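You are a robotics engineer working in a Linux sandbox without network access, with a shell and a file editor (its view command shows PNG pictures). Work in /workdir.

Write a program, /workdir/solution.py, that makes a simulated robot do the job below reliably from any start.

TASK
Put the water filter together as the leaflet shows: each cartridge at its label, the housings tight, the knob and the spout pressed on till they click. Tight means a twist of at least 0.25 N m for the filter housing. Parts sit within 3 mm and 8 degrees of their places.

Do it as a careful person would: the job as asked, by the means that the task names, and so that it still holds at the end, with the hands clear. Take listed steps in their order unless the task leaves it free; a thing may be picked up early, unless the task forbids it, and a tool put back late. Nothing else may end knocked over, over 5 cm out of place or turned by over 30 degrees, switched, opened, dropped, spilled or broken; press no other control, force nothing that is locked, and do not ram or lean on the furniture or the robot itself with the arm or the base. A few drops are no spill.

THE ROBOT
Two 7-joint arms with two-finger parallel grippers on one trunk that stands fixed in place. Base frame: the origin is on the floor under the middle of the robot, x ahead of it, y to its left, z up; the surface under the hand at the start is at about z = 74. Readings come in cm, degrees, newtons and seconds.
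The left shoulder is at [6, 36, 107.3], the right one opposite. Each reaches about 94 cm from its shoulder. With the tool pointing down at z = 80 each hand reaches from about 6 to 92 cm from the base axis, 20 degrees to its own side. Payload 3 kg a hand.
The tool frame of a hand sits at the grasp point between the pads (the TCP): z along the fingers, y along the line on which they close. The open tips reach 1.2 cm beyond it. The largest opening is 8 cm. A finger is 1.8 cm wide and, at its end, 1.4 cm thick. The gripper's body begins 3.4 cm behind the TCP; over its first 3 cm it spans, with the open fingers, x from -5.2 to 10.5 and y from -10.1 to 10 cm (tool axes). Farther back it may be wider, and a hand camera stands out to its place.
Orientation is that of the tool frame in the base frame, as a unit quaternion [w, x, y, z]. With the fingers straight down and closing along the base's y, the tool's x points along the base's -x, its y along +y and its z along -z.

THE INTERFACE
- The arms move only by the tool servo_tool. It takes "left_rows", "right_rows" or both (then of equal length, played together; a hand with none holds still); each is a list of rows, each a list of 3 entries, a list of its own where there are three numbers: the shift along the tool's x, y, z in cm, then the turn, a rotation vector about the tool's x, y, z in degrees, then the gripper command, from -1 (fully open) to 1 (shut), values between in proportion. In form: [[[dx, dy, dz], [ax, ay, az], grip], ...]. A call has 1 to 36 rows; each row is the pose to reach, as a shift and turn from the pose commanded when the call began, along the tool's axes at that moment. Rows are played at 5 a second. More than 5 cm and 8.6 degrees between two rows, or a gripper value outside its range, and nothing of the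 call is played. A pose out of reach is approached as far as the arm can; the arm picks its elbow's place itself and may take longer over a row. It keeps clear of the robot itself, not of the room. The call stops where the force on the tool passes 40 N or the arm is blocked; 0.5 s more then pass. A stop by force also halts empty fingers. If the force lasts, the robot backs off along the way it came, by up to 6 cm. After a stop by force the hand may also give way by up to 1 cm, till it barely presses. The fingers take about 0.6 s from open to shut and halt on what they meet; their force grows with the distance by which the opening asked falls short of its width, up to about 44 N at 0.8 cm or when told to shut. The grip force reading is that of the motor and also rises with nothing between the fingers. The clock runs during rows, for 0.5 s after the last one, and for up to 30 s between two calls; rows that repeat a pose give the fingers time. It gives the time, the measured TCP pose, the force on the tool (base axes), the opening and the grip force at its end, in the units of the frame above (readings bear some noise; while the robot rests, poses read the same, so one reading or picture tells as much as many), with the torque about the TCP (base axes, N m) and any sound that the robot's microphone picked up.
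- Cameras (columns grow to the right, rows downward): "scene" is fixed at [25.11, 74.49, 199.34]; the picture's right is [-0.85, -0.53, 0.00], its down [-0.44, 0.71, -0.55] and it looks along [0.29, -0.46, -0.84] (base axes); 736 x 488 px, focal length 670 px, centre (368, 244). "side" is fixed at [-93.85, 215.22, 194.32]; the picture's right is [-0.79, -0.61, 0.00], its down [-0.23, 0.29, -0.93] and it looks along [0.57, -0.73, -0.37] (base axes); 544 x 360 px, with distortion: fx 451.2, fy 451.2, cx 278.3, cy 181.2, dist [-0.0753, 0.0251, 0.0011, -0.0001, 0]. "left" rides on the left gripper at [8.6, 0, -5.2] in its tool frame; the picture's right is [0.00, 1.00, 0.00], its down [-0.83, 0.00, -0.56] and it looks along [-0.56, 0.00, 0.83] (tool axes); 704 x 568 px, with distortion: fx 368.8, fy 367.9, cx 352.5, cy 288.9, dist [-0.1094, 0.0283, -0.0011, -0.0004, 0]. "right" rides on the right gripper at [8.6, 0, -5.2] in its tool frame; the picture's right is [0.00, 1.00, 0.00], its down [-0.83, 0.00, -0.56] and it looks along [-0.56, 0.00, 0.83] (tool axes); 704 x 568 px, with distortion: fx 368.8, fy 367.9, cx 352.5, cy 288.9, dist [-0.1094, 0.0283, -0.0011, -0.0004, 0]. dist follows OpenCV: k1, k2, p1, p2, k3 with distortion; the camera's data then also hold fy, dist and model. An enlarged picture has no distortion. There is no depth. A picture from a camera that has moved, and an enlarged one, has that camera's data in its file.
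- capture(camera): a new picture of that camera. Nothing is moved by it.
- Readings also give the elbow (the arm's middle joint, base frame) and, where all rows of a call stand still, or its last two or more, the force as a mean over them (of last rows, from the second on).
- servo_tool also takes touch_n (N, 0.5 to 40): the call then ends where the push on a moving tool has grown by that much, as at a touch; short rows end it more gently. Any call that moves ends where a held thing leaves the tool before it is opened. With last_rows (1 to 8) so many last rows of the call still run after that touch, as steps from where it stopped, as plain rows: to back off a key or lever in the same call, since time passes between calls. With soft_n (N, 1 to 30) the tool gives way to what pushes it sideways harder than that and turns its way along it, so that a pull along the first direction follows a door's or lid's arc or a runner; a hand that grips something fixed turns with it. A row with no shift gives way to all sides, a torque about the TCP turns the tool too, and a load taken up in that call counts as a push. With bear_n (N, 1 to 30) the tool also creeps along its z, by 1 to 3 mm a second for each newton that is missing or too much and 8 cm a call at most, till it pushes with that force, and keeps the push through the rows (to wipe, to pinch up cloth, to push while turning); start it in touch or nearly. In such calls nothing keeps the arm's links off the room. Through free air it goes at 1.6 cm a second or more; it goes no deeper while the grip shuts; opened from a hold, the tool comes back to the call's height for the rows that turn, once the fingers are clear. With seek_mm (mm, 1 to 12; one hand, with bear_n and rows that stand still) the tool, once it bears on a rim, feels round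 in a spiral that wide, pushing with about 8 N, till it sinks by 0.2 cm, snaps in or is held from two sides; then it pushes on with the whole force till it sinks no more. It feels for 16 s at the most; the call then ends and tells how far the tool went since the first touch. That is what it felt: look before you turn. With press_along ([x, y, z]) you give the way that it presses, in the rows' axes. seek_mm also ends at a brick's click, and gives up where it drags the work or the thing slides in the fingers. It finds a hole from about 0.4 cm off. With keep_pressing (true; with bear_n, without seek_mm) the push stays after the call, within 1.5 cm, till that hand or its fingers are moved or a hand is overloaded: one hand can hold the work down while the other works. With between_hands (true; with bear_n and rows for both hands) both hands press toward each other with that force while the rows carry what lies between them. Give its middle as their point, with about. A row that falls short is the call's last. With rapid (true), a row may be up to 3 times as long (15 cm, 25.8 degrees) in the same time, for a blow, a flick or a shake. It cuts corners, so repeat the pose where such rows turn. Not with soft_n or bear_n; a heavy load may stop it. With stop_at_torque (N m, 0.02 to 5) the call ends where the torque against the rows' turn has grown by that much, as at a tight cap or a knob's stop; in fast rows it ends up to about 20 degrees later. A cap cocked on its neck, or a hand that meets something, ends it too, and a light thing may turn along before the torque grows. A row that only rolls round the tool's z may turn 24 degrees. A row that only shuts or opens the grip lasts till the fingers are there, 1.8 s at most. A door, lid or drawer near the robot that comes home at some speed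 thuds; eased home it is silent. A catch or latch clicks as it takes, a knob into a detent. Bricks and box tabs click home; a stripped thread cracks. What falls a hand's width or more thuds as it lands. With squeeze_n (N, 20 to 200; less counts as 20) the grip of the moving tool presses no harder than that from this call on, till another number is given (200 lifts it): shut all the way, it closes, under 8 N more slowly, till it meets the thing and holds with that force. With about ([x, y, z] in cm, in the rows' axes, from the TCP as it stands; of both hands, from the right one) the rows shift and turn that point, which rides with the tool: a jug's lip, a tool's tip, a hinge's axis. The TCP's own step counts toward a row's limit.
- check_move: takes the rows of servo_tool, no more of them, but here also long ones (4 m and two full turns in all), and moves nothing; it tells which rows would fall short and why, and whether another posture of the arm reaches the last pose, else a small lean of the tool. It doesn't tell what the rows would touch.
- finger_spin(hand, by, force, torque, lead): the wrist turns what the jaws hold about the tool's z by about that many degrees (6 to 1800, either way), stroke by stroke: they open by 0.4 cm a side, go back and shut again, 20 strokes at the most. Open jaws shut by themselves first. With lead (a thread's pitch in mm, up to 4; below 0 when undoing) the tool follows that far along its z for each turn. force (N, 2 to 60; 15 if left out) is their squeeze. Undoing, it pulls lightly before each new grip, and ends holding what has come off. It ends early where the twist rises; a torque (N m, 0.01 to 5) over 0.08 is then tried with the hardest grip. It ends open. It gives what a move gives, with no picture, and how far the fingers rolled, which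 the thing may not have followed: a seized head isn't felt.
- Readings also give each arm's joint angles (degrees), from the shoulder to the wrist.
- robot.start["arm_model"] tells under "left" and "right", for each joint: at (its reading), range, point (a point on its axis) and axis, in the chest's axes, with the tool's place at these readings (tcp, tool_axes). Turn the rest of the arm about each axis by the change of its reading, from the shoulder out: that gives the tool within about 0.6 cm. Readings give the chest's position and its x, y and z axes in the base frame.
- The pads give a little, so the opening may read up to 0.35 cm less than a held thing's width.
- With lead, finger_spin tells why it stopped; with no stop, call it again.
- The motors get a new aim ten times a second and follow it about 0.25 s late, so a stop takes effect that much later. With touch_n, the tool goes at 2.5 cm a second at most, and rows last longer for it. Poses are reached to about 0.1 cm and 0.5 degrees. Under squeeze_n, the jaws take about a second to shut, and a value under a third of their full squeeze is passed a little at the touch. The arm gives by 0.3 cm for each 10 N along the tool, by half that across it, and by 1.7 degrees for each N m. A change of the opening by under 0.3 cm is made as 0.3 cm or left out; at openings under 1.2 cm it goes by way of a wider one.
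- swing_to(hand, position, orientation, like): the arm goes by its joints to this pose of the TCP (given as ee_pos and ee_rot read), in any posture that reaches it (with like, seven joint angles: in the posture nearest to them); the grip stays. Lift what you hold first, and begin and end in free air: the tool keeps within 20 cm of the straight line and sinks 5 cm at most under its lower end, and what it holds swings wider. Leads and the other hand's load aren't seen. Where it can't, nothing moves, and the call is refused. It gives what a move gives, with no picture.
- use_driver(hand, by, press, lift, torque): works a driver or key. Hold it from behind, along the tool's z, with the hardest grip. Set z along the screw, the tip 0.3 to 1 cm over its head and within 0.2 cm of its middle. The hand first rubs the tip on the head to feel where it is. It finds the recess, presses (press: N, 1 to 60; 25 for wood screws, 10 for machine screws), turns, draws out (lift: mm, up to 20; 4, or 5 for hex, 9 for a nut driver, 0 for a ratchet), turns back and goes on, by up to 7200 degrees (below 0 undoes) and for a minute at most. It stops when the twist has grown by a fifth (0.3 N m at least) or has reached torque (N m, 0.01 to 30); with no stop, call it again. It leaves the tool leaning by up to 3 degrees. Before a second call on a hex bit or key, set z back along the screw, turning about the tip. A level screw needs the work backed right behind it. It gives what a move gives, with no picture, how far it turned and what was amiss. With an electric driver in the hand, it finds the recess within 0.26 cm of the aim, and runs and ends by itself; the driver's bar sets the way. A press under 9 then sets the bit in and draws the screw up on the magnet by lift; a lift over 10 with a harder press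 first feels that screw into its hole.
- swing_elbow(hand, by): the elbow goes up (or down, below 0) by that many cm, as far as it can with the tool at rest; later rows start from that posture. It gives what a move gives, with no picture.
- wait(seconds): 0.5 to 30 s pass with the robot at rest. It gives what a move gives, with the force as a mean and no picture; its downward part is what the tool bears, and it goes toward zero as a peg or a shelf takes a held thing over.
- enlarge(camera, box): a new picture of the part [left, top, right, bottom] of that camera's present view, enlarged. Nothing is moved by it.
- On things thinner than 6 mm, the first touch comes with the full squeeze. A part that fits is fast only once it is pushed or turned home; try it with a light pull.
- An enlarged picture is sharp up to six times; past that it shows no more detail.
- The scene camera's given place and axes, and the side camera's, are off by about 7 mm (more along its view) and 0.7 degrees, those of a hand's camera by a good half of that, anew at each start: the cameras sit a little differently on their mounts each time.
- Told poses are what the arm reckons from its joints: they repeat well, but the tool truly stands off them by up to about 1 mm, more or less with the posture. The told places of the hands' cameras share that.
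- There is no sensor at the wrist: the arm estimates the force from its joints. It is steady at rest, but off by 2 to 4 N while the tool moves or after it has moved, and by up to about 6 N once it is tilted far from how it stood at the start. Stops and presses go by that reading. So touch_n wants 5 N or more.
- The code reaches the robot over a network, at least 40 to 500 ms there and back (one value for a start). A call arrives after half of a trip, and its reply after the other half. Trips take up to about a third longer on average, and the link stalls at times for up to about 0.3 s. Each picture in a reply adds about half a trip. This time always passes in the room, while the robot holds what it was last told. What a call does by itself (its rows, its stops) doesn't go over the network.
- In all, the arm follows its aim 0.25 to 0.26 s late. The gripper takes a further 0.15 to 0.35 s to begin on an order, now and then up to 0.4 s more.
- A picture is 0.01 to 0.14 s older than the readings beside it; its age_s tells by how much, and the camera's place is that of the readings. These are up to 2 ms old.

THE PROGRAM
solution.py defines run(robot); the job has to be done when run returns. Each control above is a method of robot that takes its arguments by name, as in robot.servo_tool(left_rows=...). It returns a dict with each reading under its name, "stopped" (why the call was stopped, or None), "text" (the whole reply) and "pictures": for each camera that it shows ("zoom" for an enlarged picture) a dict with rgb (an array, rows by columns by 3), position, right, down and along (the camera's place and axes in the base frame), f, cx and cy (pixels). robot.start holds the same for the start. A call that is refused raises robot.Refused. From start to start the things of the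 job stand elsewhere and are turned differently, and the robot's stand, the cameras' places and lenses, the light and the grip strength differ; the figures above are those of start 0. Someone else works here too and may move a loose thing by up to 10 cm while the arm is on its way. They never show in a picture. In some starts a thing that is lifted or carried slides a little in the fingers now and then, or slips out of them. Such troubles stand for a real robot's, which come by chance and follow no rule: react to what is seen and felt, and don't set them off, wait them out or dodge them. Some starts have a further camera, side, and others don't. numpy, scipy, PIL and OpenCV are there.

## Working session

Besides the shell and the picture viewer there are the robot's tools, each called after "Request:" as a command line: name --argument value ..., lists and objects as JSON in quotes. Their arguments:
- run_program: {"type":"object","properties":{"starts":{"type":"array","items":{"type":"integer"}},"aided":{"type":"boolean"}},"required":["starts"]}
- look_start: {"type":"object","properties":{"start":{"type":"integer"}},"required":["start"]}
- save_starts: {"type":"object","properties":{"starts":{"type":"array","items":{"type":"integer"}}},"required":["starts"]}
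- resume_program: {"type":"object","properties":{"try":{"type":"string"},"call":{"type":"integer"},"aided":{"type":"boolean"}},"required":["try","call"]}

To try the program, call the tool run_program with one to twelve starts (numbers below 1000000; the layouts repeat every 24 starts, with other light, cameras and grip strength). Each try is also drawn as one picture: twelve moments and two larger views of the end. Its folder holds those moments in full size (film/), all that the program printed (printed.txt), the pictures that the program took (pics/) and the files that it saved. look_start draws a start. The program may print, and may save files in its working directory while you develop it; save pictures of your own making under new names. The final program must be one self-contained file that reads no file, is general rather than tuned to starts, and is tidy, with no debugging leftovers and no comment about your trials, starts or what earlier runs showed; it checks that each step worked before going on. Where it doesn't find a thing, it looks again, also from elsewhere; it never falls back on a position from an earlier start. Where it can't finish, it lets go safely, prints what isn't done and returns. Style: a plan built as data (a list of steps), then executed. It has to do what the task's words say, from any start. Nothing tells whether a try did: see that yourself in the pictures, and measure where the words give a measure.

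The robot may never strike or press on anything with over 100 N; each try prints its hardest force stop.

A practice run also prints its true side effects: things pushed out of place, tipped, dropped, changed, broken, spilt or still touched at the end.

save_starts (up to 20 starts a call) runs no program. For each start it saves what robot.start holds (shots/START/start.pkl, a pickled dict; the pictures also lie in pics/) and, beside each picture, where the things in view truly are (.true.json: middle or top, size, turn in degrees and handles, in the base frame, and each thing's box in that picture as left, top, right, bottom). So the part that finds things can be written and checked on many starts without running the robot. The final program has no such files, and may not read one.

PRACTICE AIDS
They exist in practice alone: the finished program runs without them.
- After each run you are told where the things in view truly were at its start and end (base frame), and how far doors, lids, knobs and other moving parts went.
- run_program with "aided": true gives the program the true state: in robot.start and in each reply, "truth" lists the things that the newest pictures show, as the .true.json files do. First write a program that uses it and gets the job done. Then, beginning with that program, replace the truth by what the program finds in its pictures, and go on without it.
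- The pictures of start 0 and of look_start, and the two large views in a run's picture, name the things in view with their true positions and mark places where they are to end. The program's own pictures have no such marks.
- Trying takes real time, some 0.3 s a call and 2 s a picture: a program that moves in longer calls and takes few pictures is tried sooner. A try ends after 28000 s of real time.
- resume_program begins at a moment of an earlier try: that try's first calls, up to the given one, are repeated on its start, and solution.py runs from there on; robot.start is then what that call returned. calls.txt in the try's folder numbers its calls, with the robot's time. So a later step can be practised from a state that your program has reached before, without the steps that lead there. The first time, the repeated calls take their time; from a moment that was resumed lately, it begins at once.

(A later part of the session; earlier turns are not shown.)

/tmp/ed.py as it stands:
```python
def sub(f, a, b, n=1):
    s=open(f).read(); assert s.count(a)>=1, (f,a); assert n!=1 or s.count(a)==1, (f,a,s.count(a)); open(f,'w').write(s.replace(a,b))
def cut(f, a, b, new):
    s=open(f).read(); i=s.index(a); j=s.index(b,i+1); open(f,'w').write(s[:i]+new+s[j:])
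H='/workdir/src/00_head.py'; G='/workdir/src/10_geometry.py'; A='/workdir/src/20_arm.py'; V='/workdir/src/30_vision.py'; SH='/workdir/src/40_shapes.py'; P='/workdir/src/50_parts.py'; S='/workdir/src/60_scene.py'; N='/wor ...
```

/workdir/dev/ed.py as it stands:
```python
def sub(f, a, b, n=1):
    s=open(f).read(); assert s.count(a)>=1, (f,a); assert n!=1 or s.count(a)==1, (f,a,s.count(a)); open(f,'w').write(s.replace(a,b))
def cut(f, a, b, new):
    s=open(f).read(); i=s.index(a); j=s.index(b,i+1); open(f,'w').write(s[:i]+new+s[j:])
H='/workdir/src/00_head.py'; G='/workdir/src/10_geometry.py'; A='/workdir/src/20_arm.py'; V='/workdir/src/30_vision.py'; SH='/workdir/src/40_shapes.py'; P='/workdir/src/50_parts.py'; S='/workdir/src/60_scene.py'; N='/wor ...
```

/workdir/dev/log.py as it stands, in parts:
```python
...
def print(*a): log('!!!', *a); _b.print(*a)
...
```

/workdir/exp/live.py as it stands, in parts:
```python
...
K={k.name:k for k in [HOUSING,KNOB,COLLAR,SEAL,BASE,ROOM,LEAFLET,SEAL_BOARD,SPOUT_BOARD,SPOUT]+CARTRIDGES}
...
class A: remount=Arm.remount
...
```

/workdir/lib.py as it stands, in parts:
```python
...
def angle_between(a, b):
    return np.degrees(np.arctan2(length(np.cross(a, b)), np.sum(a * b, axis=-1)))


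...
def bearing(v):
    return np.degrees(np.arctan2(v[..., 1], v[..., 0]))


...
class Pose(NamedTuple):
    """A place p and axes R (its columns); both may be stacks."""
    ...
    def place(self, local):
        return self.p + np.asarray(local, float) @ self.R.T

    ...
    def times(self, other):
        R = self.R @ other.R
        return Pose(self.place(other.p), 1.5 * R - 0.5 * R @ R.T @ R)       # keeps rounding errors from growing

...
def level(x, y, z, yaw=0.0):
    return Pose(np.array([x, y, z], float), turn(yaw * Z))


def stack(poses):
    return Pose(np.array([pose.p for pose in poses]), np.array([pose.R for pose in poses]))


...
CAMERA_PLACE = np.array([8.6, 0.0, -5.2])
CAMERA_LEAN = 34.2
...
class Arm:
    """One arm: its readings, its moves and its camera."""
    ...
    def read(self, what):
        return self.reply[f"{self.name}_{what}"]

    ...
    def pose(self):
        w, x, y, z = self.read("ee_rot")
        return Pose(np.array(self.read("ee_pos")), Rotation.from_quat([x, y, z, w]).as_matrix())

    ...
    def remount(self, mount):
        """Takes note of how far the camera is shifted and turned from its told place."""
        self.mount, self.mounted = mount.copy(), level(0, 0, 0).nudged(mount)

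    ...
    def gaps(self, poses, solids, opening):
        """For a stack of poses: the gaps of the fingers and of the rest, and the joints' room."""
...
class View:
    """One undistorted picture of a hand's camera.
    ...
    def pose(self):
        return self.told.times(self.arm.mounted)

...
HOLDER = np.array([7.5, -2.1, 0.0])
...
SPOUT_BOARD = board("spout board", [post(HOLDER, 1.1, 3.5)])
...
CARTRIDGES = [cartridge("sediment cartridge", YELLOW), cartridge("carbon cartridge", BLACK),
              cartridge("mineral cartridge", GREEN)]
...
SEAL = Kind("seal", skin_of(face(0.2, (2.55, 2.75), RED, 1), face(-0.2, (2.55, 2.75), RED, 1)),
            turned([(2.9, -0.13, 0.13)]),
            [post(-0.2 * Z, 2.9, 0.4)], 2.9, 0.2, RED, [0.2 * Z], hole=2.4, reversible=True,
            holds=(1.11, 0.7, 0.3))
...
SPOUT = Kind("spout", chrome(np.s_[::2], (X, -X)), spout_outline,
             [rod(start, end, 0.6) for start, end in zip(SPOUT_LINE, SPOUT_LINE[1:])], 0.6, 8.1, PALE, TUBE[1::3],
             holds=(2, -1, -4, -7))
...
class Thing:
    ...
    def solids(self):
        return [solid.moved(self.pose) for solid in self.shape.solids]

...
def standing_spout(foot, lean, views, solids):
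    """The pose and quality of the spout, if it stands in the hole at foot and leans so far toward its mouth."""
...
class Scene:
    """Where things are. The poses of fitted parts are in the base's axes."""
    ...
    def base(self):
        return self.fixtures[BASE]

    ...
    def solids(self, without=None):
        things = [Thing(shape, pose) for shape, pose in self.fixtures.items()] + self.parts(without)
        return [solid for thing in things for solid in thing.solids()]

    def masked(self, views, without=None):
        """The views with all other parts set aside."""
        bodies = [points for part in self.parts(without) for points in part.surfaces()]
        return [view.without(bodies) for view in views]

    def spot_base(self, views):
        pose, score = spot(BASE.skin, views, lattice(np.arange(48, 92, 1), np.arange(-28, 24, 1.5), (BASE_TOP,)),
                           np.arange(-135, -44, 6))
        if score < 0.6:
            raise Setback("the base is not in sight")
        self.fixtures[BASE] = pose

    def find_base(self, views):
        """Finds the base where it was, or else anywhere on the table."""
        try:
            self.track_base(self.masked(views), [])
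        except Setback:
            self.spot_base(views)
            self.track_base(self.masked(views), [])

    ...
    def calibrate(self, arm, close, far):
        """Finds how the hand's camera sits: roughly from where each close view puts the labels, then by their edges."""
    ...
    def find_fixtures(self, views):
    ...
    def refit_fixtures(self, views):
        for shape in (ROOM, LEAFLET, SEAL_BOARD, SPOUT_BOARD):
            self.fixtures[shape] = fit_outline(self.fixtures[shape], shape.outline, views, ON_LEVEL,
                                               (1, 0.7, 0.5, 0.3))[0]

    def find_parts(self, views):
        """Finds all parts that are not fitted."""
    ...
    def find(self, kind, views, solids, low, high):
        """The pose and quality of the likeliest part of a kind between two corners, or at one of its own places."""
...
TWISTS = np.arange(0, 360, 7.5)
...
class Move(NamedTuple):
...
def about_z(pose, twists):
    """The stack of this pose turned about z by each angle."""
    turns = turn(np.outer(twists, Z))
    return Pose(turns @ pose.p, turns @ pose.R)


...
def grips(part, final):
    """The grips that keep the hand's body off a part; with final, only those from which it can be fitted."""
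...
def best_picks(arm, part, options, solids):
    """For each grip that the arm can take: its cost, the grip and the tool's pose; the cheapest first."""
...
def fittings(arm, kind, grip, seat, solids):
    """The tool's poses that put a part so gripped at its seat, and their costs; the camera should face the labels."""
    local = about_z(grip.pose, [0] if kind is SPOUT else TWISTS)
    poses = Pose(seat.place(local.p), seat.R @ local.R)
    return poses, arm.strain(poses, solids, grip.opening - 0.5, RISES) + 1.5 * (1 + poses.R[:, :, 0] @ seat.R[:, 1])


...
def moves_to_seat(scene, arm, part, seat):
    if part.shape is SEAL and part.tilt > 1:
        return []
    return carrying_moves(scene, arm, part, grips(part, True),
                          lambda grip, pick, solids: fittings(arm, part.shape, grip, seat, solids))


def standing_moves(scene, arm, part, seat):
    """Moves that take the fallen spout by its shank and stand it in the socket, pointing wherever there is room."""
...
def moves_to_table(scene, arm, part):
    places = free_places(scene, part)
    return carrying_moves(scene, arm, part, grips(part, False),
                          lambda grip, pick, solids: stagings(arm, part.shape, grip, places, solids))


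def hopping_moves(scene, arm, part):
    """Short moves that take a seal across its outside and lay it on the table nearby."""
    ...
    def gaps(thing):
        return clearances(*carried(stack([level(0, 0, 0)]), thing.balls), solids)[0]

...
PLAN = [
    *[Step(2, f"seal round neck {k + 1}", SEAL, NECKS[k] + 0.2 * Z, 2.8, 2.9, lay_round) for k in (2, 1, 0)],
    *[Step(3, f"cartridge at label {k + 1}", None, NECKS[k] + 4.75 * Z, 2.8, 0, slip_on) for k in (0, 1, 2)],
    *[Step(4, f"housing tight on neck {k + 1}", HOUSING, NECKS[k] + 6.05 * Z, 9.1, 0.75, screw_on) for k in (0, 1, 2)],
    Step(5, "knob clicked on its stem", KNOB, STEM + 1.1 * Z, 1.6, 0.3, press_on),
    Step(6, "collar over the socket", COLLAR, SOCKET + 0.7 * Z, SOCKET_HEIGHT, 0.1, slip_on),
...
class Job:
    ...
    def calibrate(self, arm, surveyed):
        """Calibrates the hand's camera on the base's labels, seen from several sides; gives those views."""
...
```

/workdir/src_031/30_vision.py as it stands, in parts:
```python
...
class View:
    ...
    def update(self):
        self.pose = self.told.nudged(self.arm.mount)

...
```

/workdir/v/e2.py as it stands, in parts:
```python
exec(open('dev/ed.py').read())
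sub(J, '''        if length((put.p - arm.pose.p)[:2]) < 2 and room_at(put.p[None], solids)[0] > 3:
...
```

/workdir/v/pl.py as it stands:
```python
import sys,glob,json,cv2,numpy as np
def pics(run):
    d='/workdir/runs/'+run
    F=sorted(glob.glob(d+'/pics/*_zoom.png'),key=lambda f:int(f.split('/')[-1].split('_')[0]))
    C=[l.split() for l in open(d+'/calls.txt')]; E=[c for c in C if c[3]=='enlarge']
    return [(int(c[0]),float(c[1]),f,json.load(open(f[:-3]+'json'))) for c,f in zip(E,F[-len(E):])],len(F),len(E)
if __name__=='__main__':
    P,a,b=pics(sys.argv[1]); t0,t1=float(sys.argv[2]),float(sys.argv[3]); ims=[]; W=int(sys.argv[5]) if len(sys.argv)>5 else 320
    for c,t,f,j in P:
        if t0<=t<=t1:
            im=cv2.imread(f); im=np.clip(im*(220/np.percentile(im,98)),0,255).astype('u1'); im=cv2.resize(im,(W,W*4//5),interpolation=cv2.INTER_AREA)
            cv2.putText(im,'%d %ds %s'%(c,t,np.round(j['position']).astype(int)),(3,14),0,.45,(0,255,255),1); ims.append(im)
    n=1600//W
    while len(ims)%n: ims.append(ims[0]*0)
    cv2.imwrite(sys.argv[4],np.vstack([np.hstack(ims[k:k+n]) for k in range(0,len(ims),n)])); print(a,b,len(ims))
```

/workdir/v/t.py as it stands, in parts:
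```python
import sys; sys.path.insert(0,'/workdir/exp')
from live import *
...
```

```bash
cd /workdir; cat > exp/plain.py <<'EOF'
import sys; sys.path.insert(0,'/workdir/exp'); sys.path.insert(0,'/workdir/v')
from live import *
from pl import pics
import json,os
class Plain:
    def __init__(s,run):
        s.P={c:(t,f,j) for c,t,f,j in pics(run)[0]}; s.d='/workdir/runs/'+run
        s.cam={h:json.load(open(s.d+'/pics/000_%s.json'%h)) for h in ('left','right')}
        s.arms={h:Arm(Rb,h) for h in ('left','right')}; s.fake={}
        for h in s.arms: a=A(); a.name=h; a.remount(np.zeros(6)); a.white=None; a.held=None; a.width=8; s.fake[h]=a
    def hand(s,c):
        j=s.P[c][2]; return min(s.cam,key=lambda h:abs(s.cam[h]['cx']-j['cx'])+abs(s.cam[h]['cy']-j['cy']))
    def view(s,c):
        t,f,j=s.P[c]; a=s.fake[s.hand(c)]; Rc=np.array([j['right'],j['down'],j['along']]).T
        l=np.radians(CAMERA_LEAN); M=np.array([[0,1,0],[-np.cos(l),0,-np.sin(l)],[-np.sin(l),0,np.cos(l)]]).T
        R=Rc@M.T; a.pose=Pose(np.array(j['position'])-R@CAMERA_PLACE,R)
        rgb=np.ascontiguousarray(cv2.imread(f)[:,:,::-1]); v=View(dict(j,rgb=rgb),a); v.raw=rgb; v.number=c; return v
    def first(s):
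        cs=sorted(s.P); hs=[s.hand(c) for c in cs]; print([(c,h[0],int(s.P[c][2]['position'][2])) for c,h in list(zip(cs,hs))[:26]])
        n=next(k for k in range(len(cs)) if hs[k]=='right' and s.P[cs[k]][2]['position'][2]<112.5 and k>9)
        views=[s.view(c) for c in cs[:n]]; sc=Scene(); sc.spot_base(views[:1]+[v for v in views if v.arm.name=='right'][:1]); sc.find_fixtures(views)
        for h in ('right','left'):
            close=[]
            while hs[n]==h and len(close)<(6 if h=='right' else 5): close.append(s.view(cs[n])); n+=1
            sc.calibrate(s.fake[h],close,[v for v in views if v.arm.name==h])
        sc.find_base(views); sc.refit_fixtures(views); s.sc=sc; return sc
    def survey(s,a,b):
        views=[s.view(c) for c in sorted(s.P) if a<=c<=b]; sc=s.sc
        sc.find_fixtures(views); sc.find_base(views); sc.refit_fixtures(views); sc.find_parts(views)
        for k,p in sc.fixtures.items(): print(k.name,p.p,bearing(p.R[:,0]))
        for p in sc.loose: print(p.shape.name,p.pose.p,p.tilt,bearing(p.pose.R[:,0]))
        return views
def dump(sc,f): pickle.dump(dict(fixtures={k.name:tuple(p) for k,p in sc.fixtures.items()},loose=[(p.shape.name,tuple(p.pose)) for p in sc.loose],fitted=[(p.shape.name,tuple(p.pose)) for p in sc.fitted]),open(f,'wb'))
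def load(f):
    m=pickle.load(open(f,'rb')); sc=Scene(); sc.fixtures={K[n]:Pose(*p) for n,p in m['fixtures'].items()}
    sc.loose=[Thing(K[n],Pose(*p)) for n,p in m['loose']]; sc.fitted=[Thing(K[n],Pose(*p)) for n,p in m['fitted']]; return sc
EOF
cat > v/t257.py <<'EOF'
import sys; sys.path.insert(0,'/workdir/exp')
from plain import *
r=Plain('040_start257'); sc=r.first(); sc.fitted=[Thing(SEAL,level(*st.seat)) for st in PLAN[:2]]
views=r.survey(325,362); dump(sc,'v/s257.pkl')
print(sc.find(SEAL,sc.masked(views,next((p for p in sc.loose if p.shape is SEAL),None)),sc.solids(next((p for p in sc.loose if p.shape is SEAL),None)),(30,-60),(100,66)))
EOF
cat > v/t249.py <<'EOF'
import sys; sys.path.insert(0,'/workdir/exp')
from plain import *
r=Plain('040_start249'); sc=r.first()
for k,p in sc.fixtures.items(): print(k.name,p.p,bearing(p.R[:,0]))
sc.fitted=[Thing(st.kind or CARTRIDGES[k%3],level(*st.seat)) for k,st in enumerate(PLAN[:11])]
cs=sorted(r.P); views=r.survey(cs[-12],cs[-1]); dump(sc,'v/s249.pkl')
print(standing_spout(sc.fixtures[SPOUT_BOARD].place(HOLDER),0,sc.masked(views,sc.loose[0] if sc.loose else None),sc.solids(sc.loose[0] if sc.loose else None)))
EOF
export OMP_NUM_THREADS=1; (timeout 200 python v/t257.py > v/o257 2>&1 &) ; timeout 200 python v/t249.py 2>&1 | tail -22; sleep 8; tail -25 v/o257
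```

```text
[(7, 'l', 119), (10, 'l', 120), (13, 'l', 113), (16, 'l', 114), (19, 'l', 120), (27, 'l', 119), (30, 'l', 120), (33, 'l', 113), (36, 'l', 114), (39, 'l', 120), (42, 'l', 111), (45, 'l', 99), (48, 'l', 100), (51, 'l', 94), (54, 'l', 99), (58, 'l', 104), (63, 'l', 111), (68, 'l', 99), (71, 'l', 100), (74, 'l', 94), (77, 'l', 104), (80, 'l', 94), (83, 'l', 94), (87, 'l', 87), (105, 'l', 92), (109, 'l', 92)]
Traceback (most recent call last):
  File "/workdir/v/t249.py", line 3, in <module>
    r=Plain('040_start249'); sc=r.first()
                                ~~~~~~~^^
  File "/workdir/exp/plain.py", line 20, in first
    n=next(k for k in range(len(cs)) if hs[k]=='right' and s.P[cs[k]][2]['position'][2]<112.5 and k>9)
StopIteration
[(6, 'l', 119), (9, 'l', 120), (12, 'l', 113), (15, 'l', 114), (18, 'l', 113), (21, 'l', 120), (28, 'l', 119), (31, 'l', 120), (34, 'l', 113), (37, 'l', 114), (40, 'l', 113), (43, 'l', 120), (46, 'l', 111), (49, 'l', 99), (52, 'l', 100), (55, 'l', 94), (58, 'l', 99), (62, 'l', 103), (68, 'l', 111), (71, 'l', 99), (74, 'l', 100), (77, 'l', 94), (80, 'l', 98), (84, 'l', 103), (87, 'l', 94), (90, 'l', 94)]
Traceback (most recent call last):
  File "/workdir/v/t257.py", line 3, in <module>
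    r=Plain('040_start257'); sc=r.first(); sc.fitted=[Thing(SEAL,level(*st.seat)) for st in PLAN[:2]]
                                ~~~~~~~^^
  File "/workdir/exp/plain.py", line 20, in first
    n=next(k for k in range(len(cs)) if hs[k]=='right' and s.P[cs[k]][2]['position'][2]<112.5 and k>9)
StopIteration
```

```bash
cd /workdir; for d in runs/037_start* runs/039_start*; do awk -v d=$d '/move set_down.*(housing|cartridge).*put\[tw [-0-9]* lean (0|9|19|29)\]/{m=$0; f=1} /move (fit|roll|hop|mend)/{f=0} f==1&&/see_held/{f=2} f==2&&/touch_n/{t=$0} f==2&&/  track (hous|sed|carb|min)/{print substr(d,6), substr(m,index(m,"put"),40), "|", substr(t,index(t,"}")+2,50), substr($0,index($0,"track"),50); f=0}' $d/log.txt; done | cut -c1-170; sed -n '/^ *1*[0-9]* c6[12][0-9] /p' /dev/null; sed -n 619,632p runs/040_start253/calls.txt; python v/pl.py 040_start249 560 960 v/b.png 266
```

```text
037_start12 put[tw 89 lean 0] [48.   4.6 77.7] 0.7s | [48.03  4.71 77.65] F [1.0, 1.4, -1.0] w 5.64 gf 2 track housing [48.   -0.02 76.85] tilt 90  0.4s
037_start13 put[tw 89 lean 0] [45.  -1.5 76.9] 1.4s | [45.   -1.61 76.96] F [-2.2, -0.6, -2.3] w 5.54 gf track housing [44.62 -0.07 76.85] tilt 90  0.5s
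037_start13 put[tw 90 lean 9] [45.   4.3 76.9] 3.4s | [45.1   4.39 76.55] F [-0.9, 0.6, -1.6] w 5.47 gf  track housing [45.09  0.28 76.85] tilt 90  0.4s
037_start14 put[tw 90 lean 9] [48.   4.3 76.9] 2.8s | [48.04  4.27 76.91] F [0.4, 0.0, 0.8] w 5.53 gf 41 track housing [47.3   0.03 76.85] tilt 90  1.8s
037_start14 put[tw 90 lean 9] [48.   -1.36 77.69] 0. | [48.02 -1.46 77.57] F [1.3, -0.6, 2.8] w 5.49 gf 4 track housing [47.49 -0.21 76.85] tilt 90  0.4s
037_start15 put[tw 89 lean 0] [45.   1.5 76.9] 2.6s | [45.01  1.46 76.73] F [1.0, 0.1, 0.6] w 5.49 gf 31 track housing [45.02  0.16 76.85] tilt 90  0.4s
037_start17 put[tw 89 lean 0] [48.   4.3 76.9] 2.9s | [47.97  4.33 77.09] F [0.6, -0.2, -1.5] w 5.48 gf  track housing [48.02  0.01 76.85] tilt 90  1.9s
037_start19 put[tw 89 lean 0] [45.   1.5 76.9] 1.6s | [45.06  1.58 76.93] F [1.2, 0.0, -0.2] w 5.54 gf 2 track housing [44.85  0.19 76.85] tilt 90  0.4s
037_start21 put[tw -75 lean 29] [49.22 -4.54 77.59]  | [49.29 -4.71 77.47] F [-0.2, -1.9, -2.0] w 5.57 gf track housing [48.27  0.01 76.85] tilt 90  0.4s
037_start22 put[tw 89 lean 0] [48.   1.5 76.9] 0.9s | [48.04  1.59 76.82] F [1.1, 0.5, 0.3] w 5.47 gf 34 track housing [47.82  0.11 76.85] tilt 90  0.5s
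037_start23 put[tw 89 lean 0] [48.   1.5 76.9] 1.2s | [48.02  1.38 76.76] F [-0.3, 0.1, 0.9] w 5.48 gf 3 track housing [47.11 -0.12 76.85] tilt 90  0.4s
039_start121 put[tw 90 lean 0] [48.  -1.5 77.7] 1.4s | [48.02 -1.4  77.72] F [-0.6, -0.7, -1.3] w 5.5 gf  track housing [46.95  0.08 76.85] tilt 90  0.5s
039_start123 put[tw 89 lean 0] [45.   2.5 76.9] 3.3s | [45.02  2.54 76.79] F [-1.4, -1.0, -0.8] w 5.47 gf track housing [45.09  3.82 76.85] tilt 90  0.8s
039_start124 put[tw 89 lean 9] [48.   4.3 76.9] 4.1s | [48.03  4.43 76.92] F [0.0, 0.1, 1.5] w 5.47 gf 32 track housing [48.04  0.04 76.85] tilt 90  2.3s
039_start125 put[tw 89 lean 9] [45.   -4.16 77.69] 1. | [44.91 -4.45 77.49] F [-0.4, 2.1, 0.6] w 5.48 gf 4 track housing [45.13 -0.23 76.85] tilt 90  0.6s
039_start125 put[tw 89 lean 9] [45.   4.3 76.9] 2.9s | [44.98  4.41 76.92] F [0.3, 2.1, 0.8] w 5.52 gf 44 track housing [43.55  0.07 76.85] tilt 90  2.2s
039_start127 put[tw 89 lean 0] [48.   1.5 76.9] 2.0s | [48.03  1.58 76.95] F [0.3, -0.8, -0.6] w 5.51 gf  track housing [49.06  0.01 76.85] tilt 90  0.6s
039_start128 put[tw 89 lean 0] [45.   5.5 76.9] 4.0s | [45.07  5.47 77.49] F [-0.1, -1.9, 1.1] w 5.48 gf  track housing [44.38  3.95 76.85] tilt 90  0.7s
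039_start130 put[tw 89 lean 0] [45.  -1.5 76.9] 2.7s | [45.04 -1.71 76.79] F [-0.7, -2.2, 3.9] w 5.5 gf 2 track housing [44.59 -0.28 76.85] tilt 90  0.6s
039_start136 put[tw 89 lean 0] [48.   1.5 76.9] 4.5s | [47.99  1.44 77.13] F [-0.1, 0.1, 0.4] w 5.47 gf 4 track housing [48.06  0.11 76.85] tilt 90  1.0s
039_start136 put[tw 89 lean 9] [45.   -4.46 77.69] 1. | [44.98 -4.7  77.91] F [0.7, -1.1, 1.2] w 5.68 gf 4 track housing [45.13  0.13 76.85] tilt 90  2.2s
039_start139 put[tw 90 lean 9] [48.   -1.36 77.69] 2. | [48.02 -1.76 77.94] F [-0.9, 0.1, 1.9] w 5.54 gf 3 track housing [48.08  0.01 76.85] tilt 90  2.9s
039_start141 put[tw 89 lean 9] [48.   -1.36 77.69] 1. | [48.04 -1.42 77.65] F [2.3, -0.1, -0.1] w 5.51 gf  track housing [47.83  0.15 76.85] tilt 90  0.5s
039_start141 put[tw 45 lean 9] [51.04  3.04 76.9 ] 1. | [51.1   3.15 76.81] F [1.3, -1.5, -1.1] w 5.49 gf  track housing [48.11  0.21 76.85] tilt 90  2.0s
619 1114.0 s enlarge
620 1115.5 s servo_tool
621 1118.1 s servo_tool
622 1119.1 s servo_tool
623 1120.9 s servo_tool
624 1123.3 s swing_elbow
625 1123.4 s check_move
626 1125.8 s servo_tool
627 1127.2 s swing_to
628 1129.4 s servo_tool
629 1129.6 s check_move
630 1133.0 s servo_tool
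631 1134.6 s swing_to
632 1134.7 s enlarge
282 282 36
```

View /workdir/v/b.png

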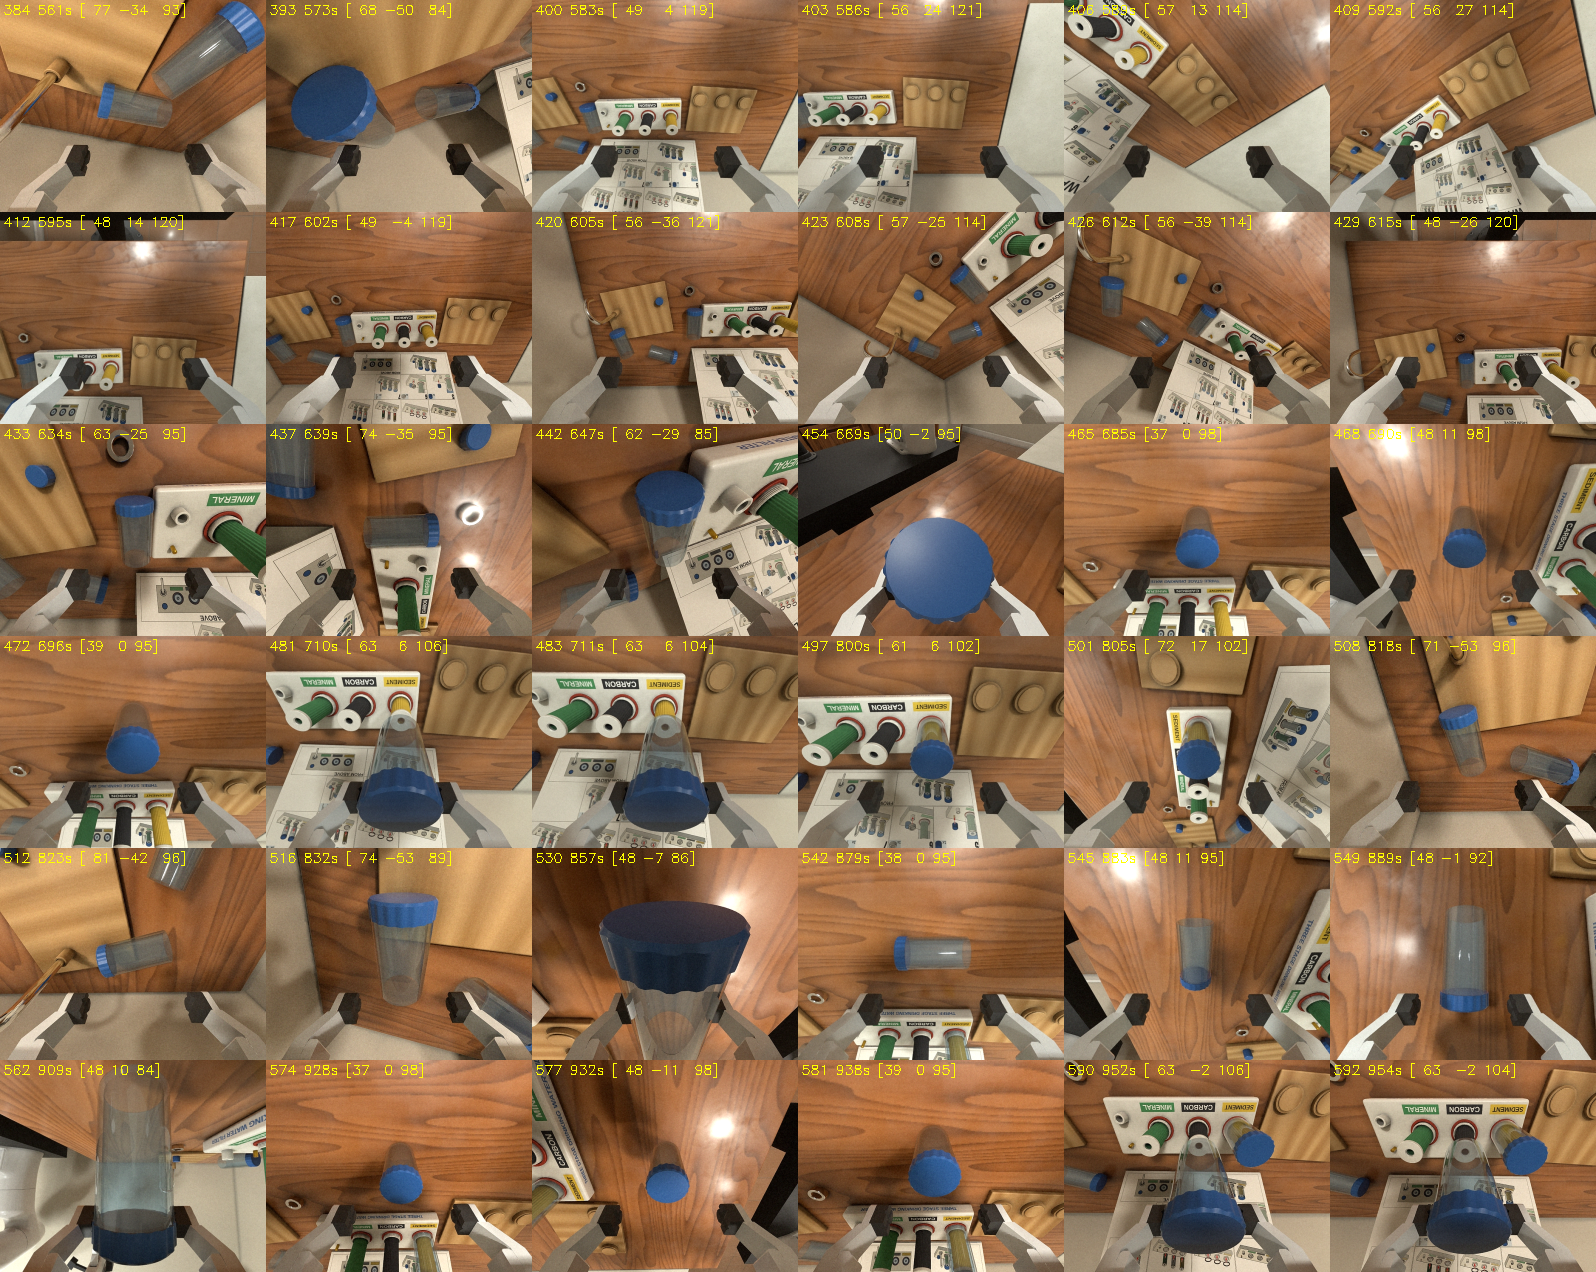

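```bash
cd /workdir; python - <<'EOF'
exec(open('dev/ed.py').read())
f='exp/plain.py'
cut(f,"    def hand(s,c):","    def view(s,c):","    def hand(s,c): return s.H[c]\n")
cut(f,"    def first(s):","        sc.find_base(views); sc.refit_fixtures(views); s.sc","""    def first(s,n):
        cs=sorted(s.P); s.H=dict(zip(cs,['left']*n+['right']*(n+6)+['left']*n))
        views=[s.view(c) for c in cs[:2*n]]; sc=Scene(); sc.spot_base(views[:1]); sc.find_fixtures(views)
        for h,some in (('right',cs[2*n:2*n+6]),('left',cs[2*n+6:3*n+6])):
            sc.calibrate(s.fake[h],[s.view(c) for c in some],[v for v in views if v.arm.name==h])
""")
sub(f,"        views=[s.view(c) for c in sorted(s.P) if a<=c<=b]; sc=s.sc","        cs=[c for c in sorted(s.P) if a<=c<=b]; s.H.update({c:'left' if k<len(cs)/2 else 'right' for k,c in enumerate(cs)}); views=[s.view(c) for c in cs]; sc=s.sc")
sub('v/t257.py','first()','first(6)'); sub('v/t249.py','first()','first(5)'); sub('v/t249.py','cs[-12]','cs[-10]')
EOF
export OMP_NUM_THREADS=1; (timeout 200 python v/t257.py > v/o257 2>&1 &) ; timeout 200 python v/t249.py 2>&1 | tail -22; sleep 12; tail -25 v/o257
```

```text
base [72.25 -5.97 77.5 ] -88.52966900702529
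room [108.25 -66.24  74.  ] 0.11117516183018152
leaflet [86.58 -3.59 74.  ] -90.42239282628493
seal board [71.25 25.16 75.2 ] -93.53985818661111
spout board [ 72.36 -35.08  75.2 ] -90.0017447709754
base [70.24 -5.79 77.5 ] -113.95773212040284
room [108.26 -66.24  74.  ] 0.10545242830579657
leaflet [86.57 -3.61 74.  ] -90.39710816784671
seal board [71.21 25.16 75.2 ] -93.34890290996499
spout board [ 69.55 -45.94  75.2 ] -79.99825763593338
spout [ 68.64 -53.75  83.3 ] 0.8798001448861327 -67.45228655632363
(Pose(p=array([ 68.64, -53.75,  83.3 ]), R=array([[ 0.38,  0.92, -0.01],
       [-0.92,  0.38, -0.01],
       [-0.  ,  0.02,  1.  ]])), np.float64(1.5028672164001016))
base [66.96 -0.02 77.5 ] -92.3282566714618
room [103.42 -61.35  74.  ] 0.08679744519020718
leaflet [82.17  0.92 74.  ] -89.00136111941393
seal board [67.37 30.04 75.2 ] -89.75181018020061
spout board [ 68.28 -32.13  75.2 ] -87.17999335078228
housing [ 76.31 -35.78  78.05] 89.99999951061797 22.020536167687197
housing [ 72.11 -44.83  78.05] 89.99999498204303 -177.30343687236885
housing [ 74.41 -24.38  78.05] 89.9999978485136 -17.026331040140196
sediment cartridge [79.77 36.15 78.75] 6.760384236787952e-06 -6.83791321619246e-14
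carbon cartridge [75.15 21.93 79.95] 1.0654740474876326e-05 2.2929583273765925e-13
mineral cartridge [65.74 46.56 78.75] 1.0465816711610125e-05 -5.527559621263534e-13
knob [ 55.5  -26.14  75.35] 89.99999822307386 -86.25820502219544
spout [ 66.41 -39.74  83.3 ] 0.8381117194060423 -87.24300926273222
collar [ 63.58 -45.79  75.19] 25.027076783729115 0.2316636854240615
seal [56.89 29.83 75.23] 17.8468094150468 0.26458863671501803
(Pose(p=array([56.89, 29.83, 75.23]), R=array([[ 0.95,  0.  , -0.3 ],
       [ 0.  ,  1.  ,  0.03],
       [ 0.3 , -0.03,  0.95]])), np.float64(1.7201520542517443))
```

```bash
cd /workdir; cat > v/t2.py <<'EOF'
import sys; sys.path.insert(0,'/workdir/exp')
from plain import *
arms=[Arm(Rb,h) for h in ('left','right')]
sc=load('v/s249.pkl'); p=sc.loose[0]; solids=sc.solids(p); seat=sc.base.times(level(*PLAN[-1].seat+PLAN[-1].rest*Z))
arm=arms[1]
for final in (True,False):
    G=grips(p,final); P=best_picks(arm,p,G,solids); print('spout final',final,len(G),'picks',len(P),[(round(c,1),int(angle_between(k.R[:,2],-Z))) for c,g,k in P[:8]])
for g in grips(p,True):
    pose=stack([p.pose.times(g.pose)]); f,r,room=arm.gaps(pose,solids,2.6); print('pick',f.min().round(2),r.min().round(2),r.argmin(),room.round(),'fit',fittings(arm,SPOUT,g,seat,solids)[1])
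print(len(moves_to_seat(sc,arm,p,seat)),len(standing_moves(sc,arm,p,seat)),len(moves_to_table(sc,arm,p)))
sc=load('v/s257.pkl'); p=sc.loose[-1]; solids=sc.solids(p)
for arm in arms:
    G=grips(p,False); P=best_picks(arm,p,G,solids); print('seal',arm.name,len(G),len(P),len(moves_to_table(sc,arm,p)),len(hopping_moves(sc,arm,p)))
arm=arms[0]
for g in grips(p,False):
    local=about_z(g.pose,TWISTS); poses=Pose(p.pose.place(local.p),p.pose.R@local.R); f,r,room=arm.gaps(poses,solids,g.opening); m=np.minimum(f.min(1),r.min(1)); k=m.argmax()
    print(g.pose.p,int(angle_between(g.pose.R[:,2],-Z)),'best',TWISTS[k],m[k].round(2),f[k].argmin(),f[k].min().round(2),poses.p[k])
for k,s in enumerate(solids[:16]): print(k,type(s).__name__, getattr(s,'centre',None), getattr(s,'radius',None), getattr(s,'half',None))
EOF
OMP_NUM_THREADS=1 python v/t2.py; grep -n "SEAL_BOARD = " -B6 -A22 src/40_shapes.py
```

```text
spout final True 4 picks 0 []
spout final False 98 picks 0 []
pick 5.0 1.78 11 [-1.] fit [3.04]
pick 5.0 2.38 11 [-1.] fit [3.]
pick 5.0 2.82 11 [-1.] fit [3.03]
pick 5.0 3.13 11 [-1.] fit [3.11]
0 0 0
seal left 30 0 0 0
seal right 30 0 0 0
[ 0.71 -2.58  0.85] 40 best 322.5 -0.13 15 -0.13 [55.66 27.37 75.8 ]
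[0.71 2.58 0.85] 40 best 30.0 -0.21 15 -0.21 [56.   32.44 75.76]
[ 0.45 -2.58  0.54] 40 best 337.5 -0.17 15 -0.17 [56.17 27.29 75.64]
[0.45 2.58 0.54] 40 best 15.0 -0.26 15 -0.26 [56.52 32.45 75.6 ]
[ 0.19 -2.58  0.23] 40 best 345.0 -0.3 15 -0.3 [56.35 27.3  75.37]
[0.19 2.58 0.23] 40 best 7.5 -0.36 9 -0.36 [56.69 32.42 75.33]
[ 0.38 -2.58  1.04] 19 best 180.0 0.29 15 0.29 [56.22 32.44 76.04]
[0.38 2.58 1.04] 19 best 172.5 0.38 15 0.38 [55.88 27.35 76.08]
[ 0.24 -2.58  0.66] 19 best 180.0 -0.03 15 -0.03 [56.47 32.43 75.71]
[0.24 2.58 0.66] 19 best 180.0 0.1 15 0.1 [56.45 27.27 75.86]
[ 0.1  -2.58  0.28] 19 best 337.5 -0.34 15 -0.34 [55.95 27.41 75.3 ]
[0.1  2.58 0.28] 19 best 180.0 -0.2 15 -0.2 [56.7  27.26 75.54]
[-0.   -2.58  1.11] 0 best 0.0 0.15 15 0.15 [56.54 27.28 76.36]
[0.   2.58 1.11] 0 best 180.0 0.15 15 0.15 [56.54 27.28 76.36]
[-0.   -2.58  0.7 ] 0 best 7.5 -0.24 15 -0.24 [56.99 27.3  76.07]
[0.   2.58 0.7 ] 0 best 187.5 -0.24 15 -0.24 [56.99 27.3  76.07]
[-0.   -2.58  0.3 ] 0 best 337.5 -0.58 15 -0.58 [55.85 27.45 75.28]
[0.   2.58 0.3 ] 0 best 157.5 -0.58 15 -0.58 [55.85 27.45 75.28]
[-0.38 -2.58  1.04] 19 best 30.0 -0.02 15 -0.02 [57.48 27.44 76.59]
[-0.38  2.58  1.04] 19 best 135.0 -0.1 15 -0.1 [55.08 27.76 75.81]
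[-0.24 -2.58  0.66] 19 best 210.0 -0.29 9 -0.29 [55.67 32.2  75.46]
[-0.24  2.58  0.66] 19 best 142.5 -0.22 9 -0.22 [55.37 27.65 75.5 ]
[-0.1  -2.58  0.28] 19 best 195.0 -0.34 15 -0.34 [56.28 32.36 75.26]
[-0.1   2.58  0.28] 19 best 157.5 -0.34 15 -0.34 [55.95 27.41 75.3 ]
[-0.71 -2.58  0.85] 40 best 202.5 -0.27 15 -0.27 [56.33 32.51 75.87]
[-0.71  2.58  0.85] 40 best 157.5 -0.26 15 -0.26 [56.31 27.2  76.02]
[-0.45 -2.58  0.54] 40 best 195.0 -0.26 15 -0.26 [56.52 32.45 75.6 ]
[-0.45  2.58  0.54] 40 best 157.5 -0.17 15 -0.17 [56.17 27.29 75.64]
[-0.19 -2.58  0.23] 40 best 187.5 -0.36 9 -0.36 [56.69 32.42 75.33]
[-0.19  2.58  0.23] 40 best 165.0 -0.3 15 -0.3 [56.35 27.3  75.37]
0 Box None None [16.    6.5   1.75]
1 Cylinder [ 70.05 -12.65  78.3 ] 0.4 0.8
2 Cylinder [ 63.66 -12.39  78.6 ] 1.08 1.1
3 Cylinder [67.45 11.97 78.15] 2.33 0.65
4 Cylinder [67.45 11.97 78.9 ] 0.5 1.4
5 Cylinder [67.11  3.48 78.15] 2.33 0.65
6 Cylinder [67.11  3.48 78.9 ] 0.5 1.4
7 Cylinder [66.76 -5.01 78.15] 2.33 0.65
8 Cylinder [66.76 -5.01 78.9 ] 0.5 1.4
9 Box None None [ 45.5 104.5  25. ]
10 Box None None [ 24.6 104.5 125. ]
11 Box None None [ 79.5  24.6 125. ]
12 Box None None [21.   14.09  0.  ]
13 Box None None [21.   14.09  0.  ]
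14 Box None None [21.   4.8  6.5]
15 Box None None [12.  10.   0.6]
76-
77-LABEL_SKIN = skin_of(*[patch([label + lattice(xs, ys, (0,)) for label in LABELS], Z, colour, 1)
78-                       for grown, colour in ((-0.25, TINTED), (0.25, WHITE))
79-                       for xs, ys in (((-3.5 - grown, 3.5 + grown), (-0.5, 0, 0.5)),
80-                                      ((-3, -1.5, 0, 1.5, 3), (-0.89 - grown, 0.89 + grown)))])
81-
82:SEAL_BOARD = board("seal board",
83-                   [post((x, -5, 0), *size) for x in (-8.5, 0, 8.5) for size in ((2.72, 0.9), (2.2, 1.25))])
84-SPOUT_BOARD = board("spout board", [post(HOLDER, 1.1, 3.5)])
```

```bash
cd /workdir && md5sum solution.py v/solution_040.py && wc -l src/*.py && cat v/t2.py && cat exp/plain.py && cat dev/ed.py
```

```text
c9e5660a04c250278836338710c0e0c3  solution.py
c9e5660a04c250278836338710c0e0c3  v/solution_040.py
    19 src/00_head.py
   131 src/10_geometry.py
   381 src/20_arm.py
   302 src/30_vision.py
    84 src/40_shapes.py
   270 src/50_parts.py
   218 src/60_scene.py
   281 src/70_planning.py
   203 src/80_fitting.py
   328 src/90_job.py
  2217 total
import sys; sys.path.insert(0,'/workdir/exp')
from plain import *
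arms=[Arm(Rb,h) for h in ('left','right')]
sc=load('v/s249.pkl'); p=sc.loose[0]; solids=sc.solids(p); seat=sc.base.times(level(*PLAN[-1].seat+PLAN[-1].rest*Z))
arm=arms[1]
for final in (True,False):
    G=grips(p,final); P=best_picks(arm,p,G,solids); print('spout final',final,len(G),'picks',len(P),[(round(c,1),int(angle_between(k.R[:,2],-Z))) for c,g,k in P[:8]])
for g in grips(p,True):
    pose=stack([p.pose.times(g.pose)]); f,r,room=arm.gaps(pose,solids,2.6); print('pick',f.min().round(2),r.min().round(2),r.argmin(),room.round(),'fit',fittings(arm,SPOUT,g,seat,solids)[1])
print(len(moves_to_seat(sc,arm,p,seat)),len(standing_moves(sc,arm,p,seat)),len(moves_to_table(sc,arm,p)))
sc=load('v/s257.pkl'); p=sc.loose[-1]; solids=sc.solids(p)
for arm in arms:
    G=grips(p,False); P=best_picks(arm,p,G,solids); print('seal',arm.name,len(G),len(P),len(moves_to_table(sc,arm,p)),len(hopping_moves(sc,arm,p)))
arm=arms[0]
for g in grips(p,False):
    local=about_z(g.pose,TWISTS); poses=Pose(p.pose.place(local.p),p.pose.R@local.R); f,r,room=arm.gaps(poses,solids,g.opening); m=np.minimum(f.min(1),r.min(1)); k=m.argmax()
    print(g.pose.p,int(angle_between(g.pose.R[:,2],-Z)),'best',TWISTS[k],m[k].round(2),f[k].argmin(),f[k].min().round(2),poses.p[k])
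for k,s in enumerate(solids[:16]): print(k,type(s).__name__, getattr(s,'centre',None), getattr(s,'radius',None), getattr(s,'half',None))
import sys; sys.path.insert(0,'/workdir/exp'); sys.path.insert(0,'/workdir/v')
from live import *
from pl import pics
import json,os
class Plain:
    def __init__(s,run):
        s.P={c:(t,f,j) for c,t,f,j in pics(run)[0]}; s.d='/workdir/runs/'+run
        s.cam={h:json.load(open(s.d+'/pics/000_%s.json'%h)) for h in ('left','right')}
        s.arms={h:Arm(Rb,h) for h in ('left','right')}; s.fake={}
        for h in s.arms: a=A(); a.name=h; a.remount(np.zeros(6)); a.white=None; a.held=None; a.width=8; s.fake[h]=a
    def hand(s,c): return s.H[c]
    def view(s,c):
        t,f,j=s.P[c]; a=s.fake[s.hand(c)]; Rc=np.array([j['right'],j['down'],j['along']]).T
        l=np.radians(CAMERA_LEAN); M=np.array([[0,1,0],[-np.cos(l),0,-np.sin(l)],[-np.sin(l),0,np.cos(l)]]).T
        R=Rc@M.T; a.pose=Pose(np.array(j['position'])-R@CAMERA_PLACE,R)
        rgb=np.ascontiguousarray(cv2.imread(f)[:,:,::-1]); v=View(dict(j,rgb=rgb),a); v.raw=rgb; v.number=c; return v
    def first(s,n):
        cs=sorted(s.P); s.H=dict(zip(cs,['left']*n+['right']*(n+6)+['left']*n))
        views=[s.view(c) for c in cs[:2*n]]; sc=Scene(); sc.spot_base(views[:1]); sc.find_fixtures(views)
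        for h,some in (('right',cs[2*n:2*n+6]),('left',cs[2*n+6:3*n+6])):
            sc.calibrate(s.fake[h],[s.view(c) for c in some],[v for v in views if v.arm.name==h])
        sc.find_base(views); sc.refit_fixtures(views); s.sc=sc; return sc
    def survey(s,a,b):
        cs=[c for c in sorted(s.P) if a<=c<=b]; s.H.update({c:'left' if k<len(cs)/2 else 'right' for k,c in enumerate(cs)}); views=[s.view(c) for c in cs]; sc=s.sc
        sc.find_fixtures(views); sc.find_base(views); sc.refit_fixtures(views); sc.find_parts(views)
        for k,p in sc.fixtures.items(): print(k.name,p.p,bearing(p.R[:,0]))
        for p in sc.loose: print(p.shape.name,p.pose.p,p.tilt,bearing(p.pose.R[:,0]))
        return views
def dump(sc,f): pickle.dump(dict(fixtures={k.name:tuple(p) for k,p in sc.fixtures.items()},loose=[(p.shape.name,tuple(p.pose)) for p in sc.loose],fitted=[(p.shape.name,tuple(p.pose)) for p in sc.fitted]),open(f,'wb'))
def load(f):
    m=pickle.load(open(f,'rb')); sc=Scene(); sc.fixtures={K[n]:Pose(*p) for n,p in m['fixtures'].items()}
    sc.loose=[Thing(K[n],Pose(*p)) for n,p in m['loose']]; sc.fitted=[Thing(K[n],Pose(*p)) for n,p in m['fitted']]; return sc
def sub(f, a, b, n=1):
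    s=open(f).read(); assert s.count(a)>=1, (f,a); assert n!=1 or s.count(a)==1, (f,a,s.count(a)); open(f,'w').write(s.replace(a,b))
def cut(f, a, b, new):
    s=open(f).read(); i=s.index(a); j=s.index(b,i+1); open(f,'w').write(s[:i]+new+s[j:])
H='/workdir/src/00_head.py'; G='/workdir/src/10_geometry.py'; A='/workdir/src/20_arm.py'; V='/workdir/src/30_vision.py'; SH='/workdir/src/40_shapes.py'; P='/workdir/src/50_parts.py'; S='/workdir/src/60_scene.py'; N='/workdir/src/70_planning.py'; F='/workdir/src/80_fitting.py'; J='/workdir/src/90_job.py'
```

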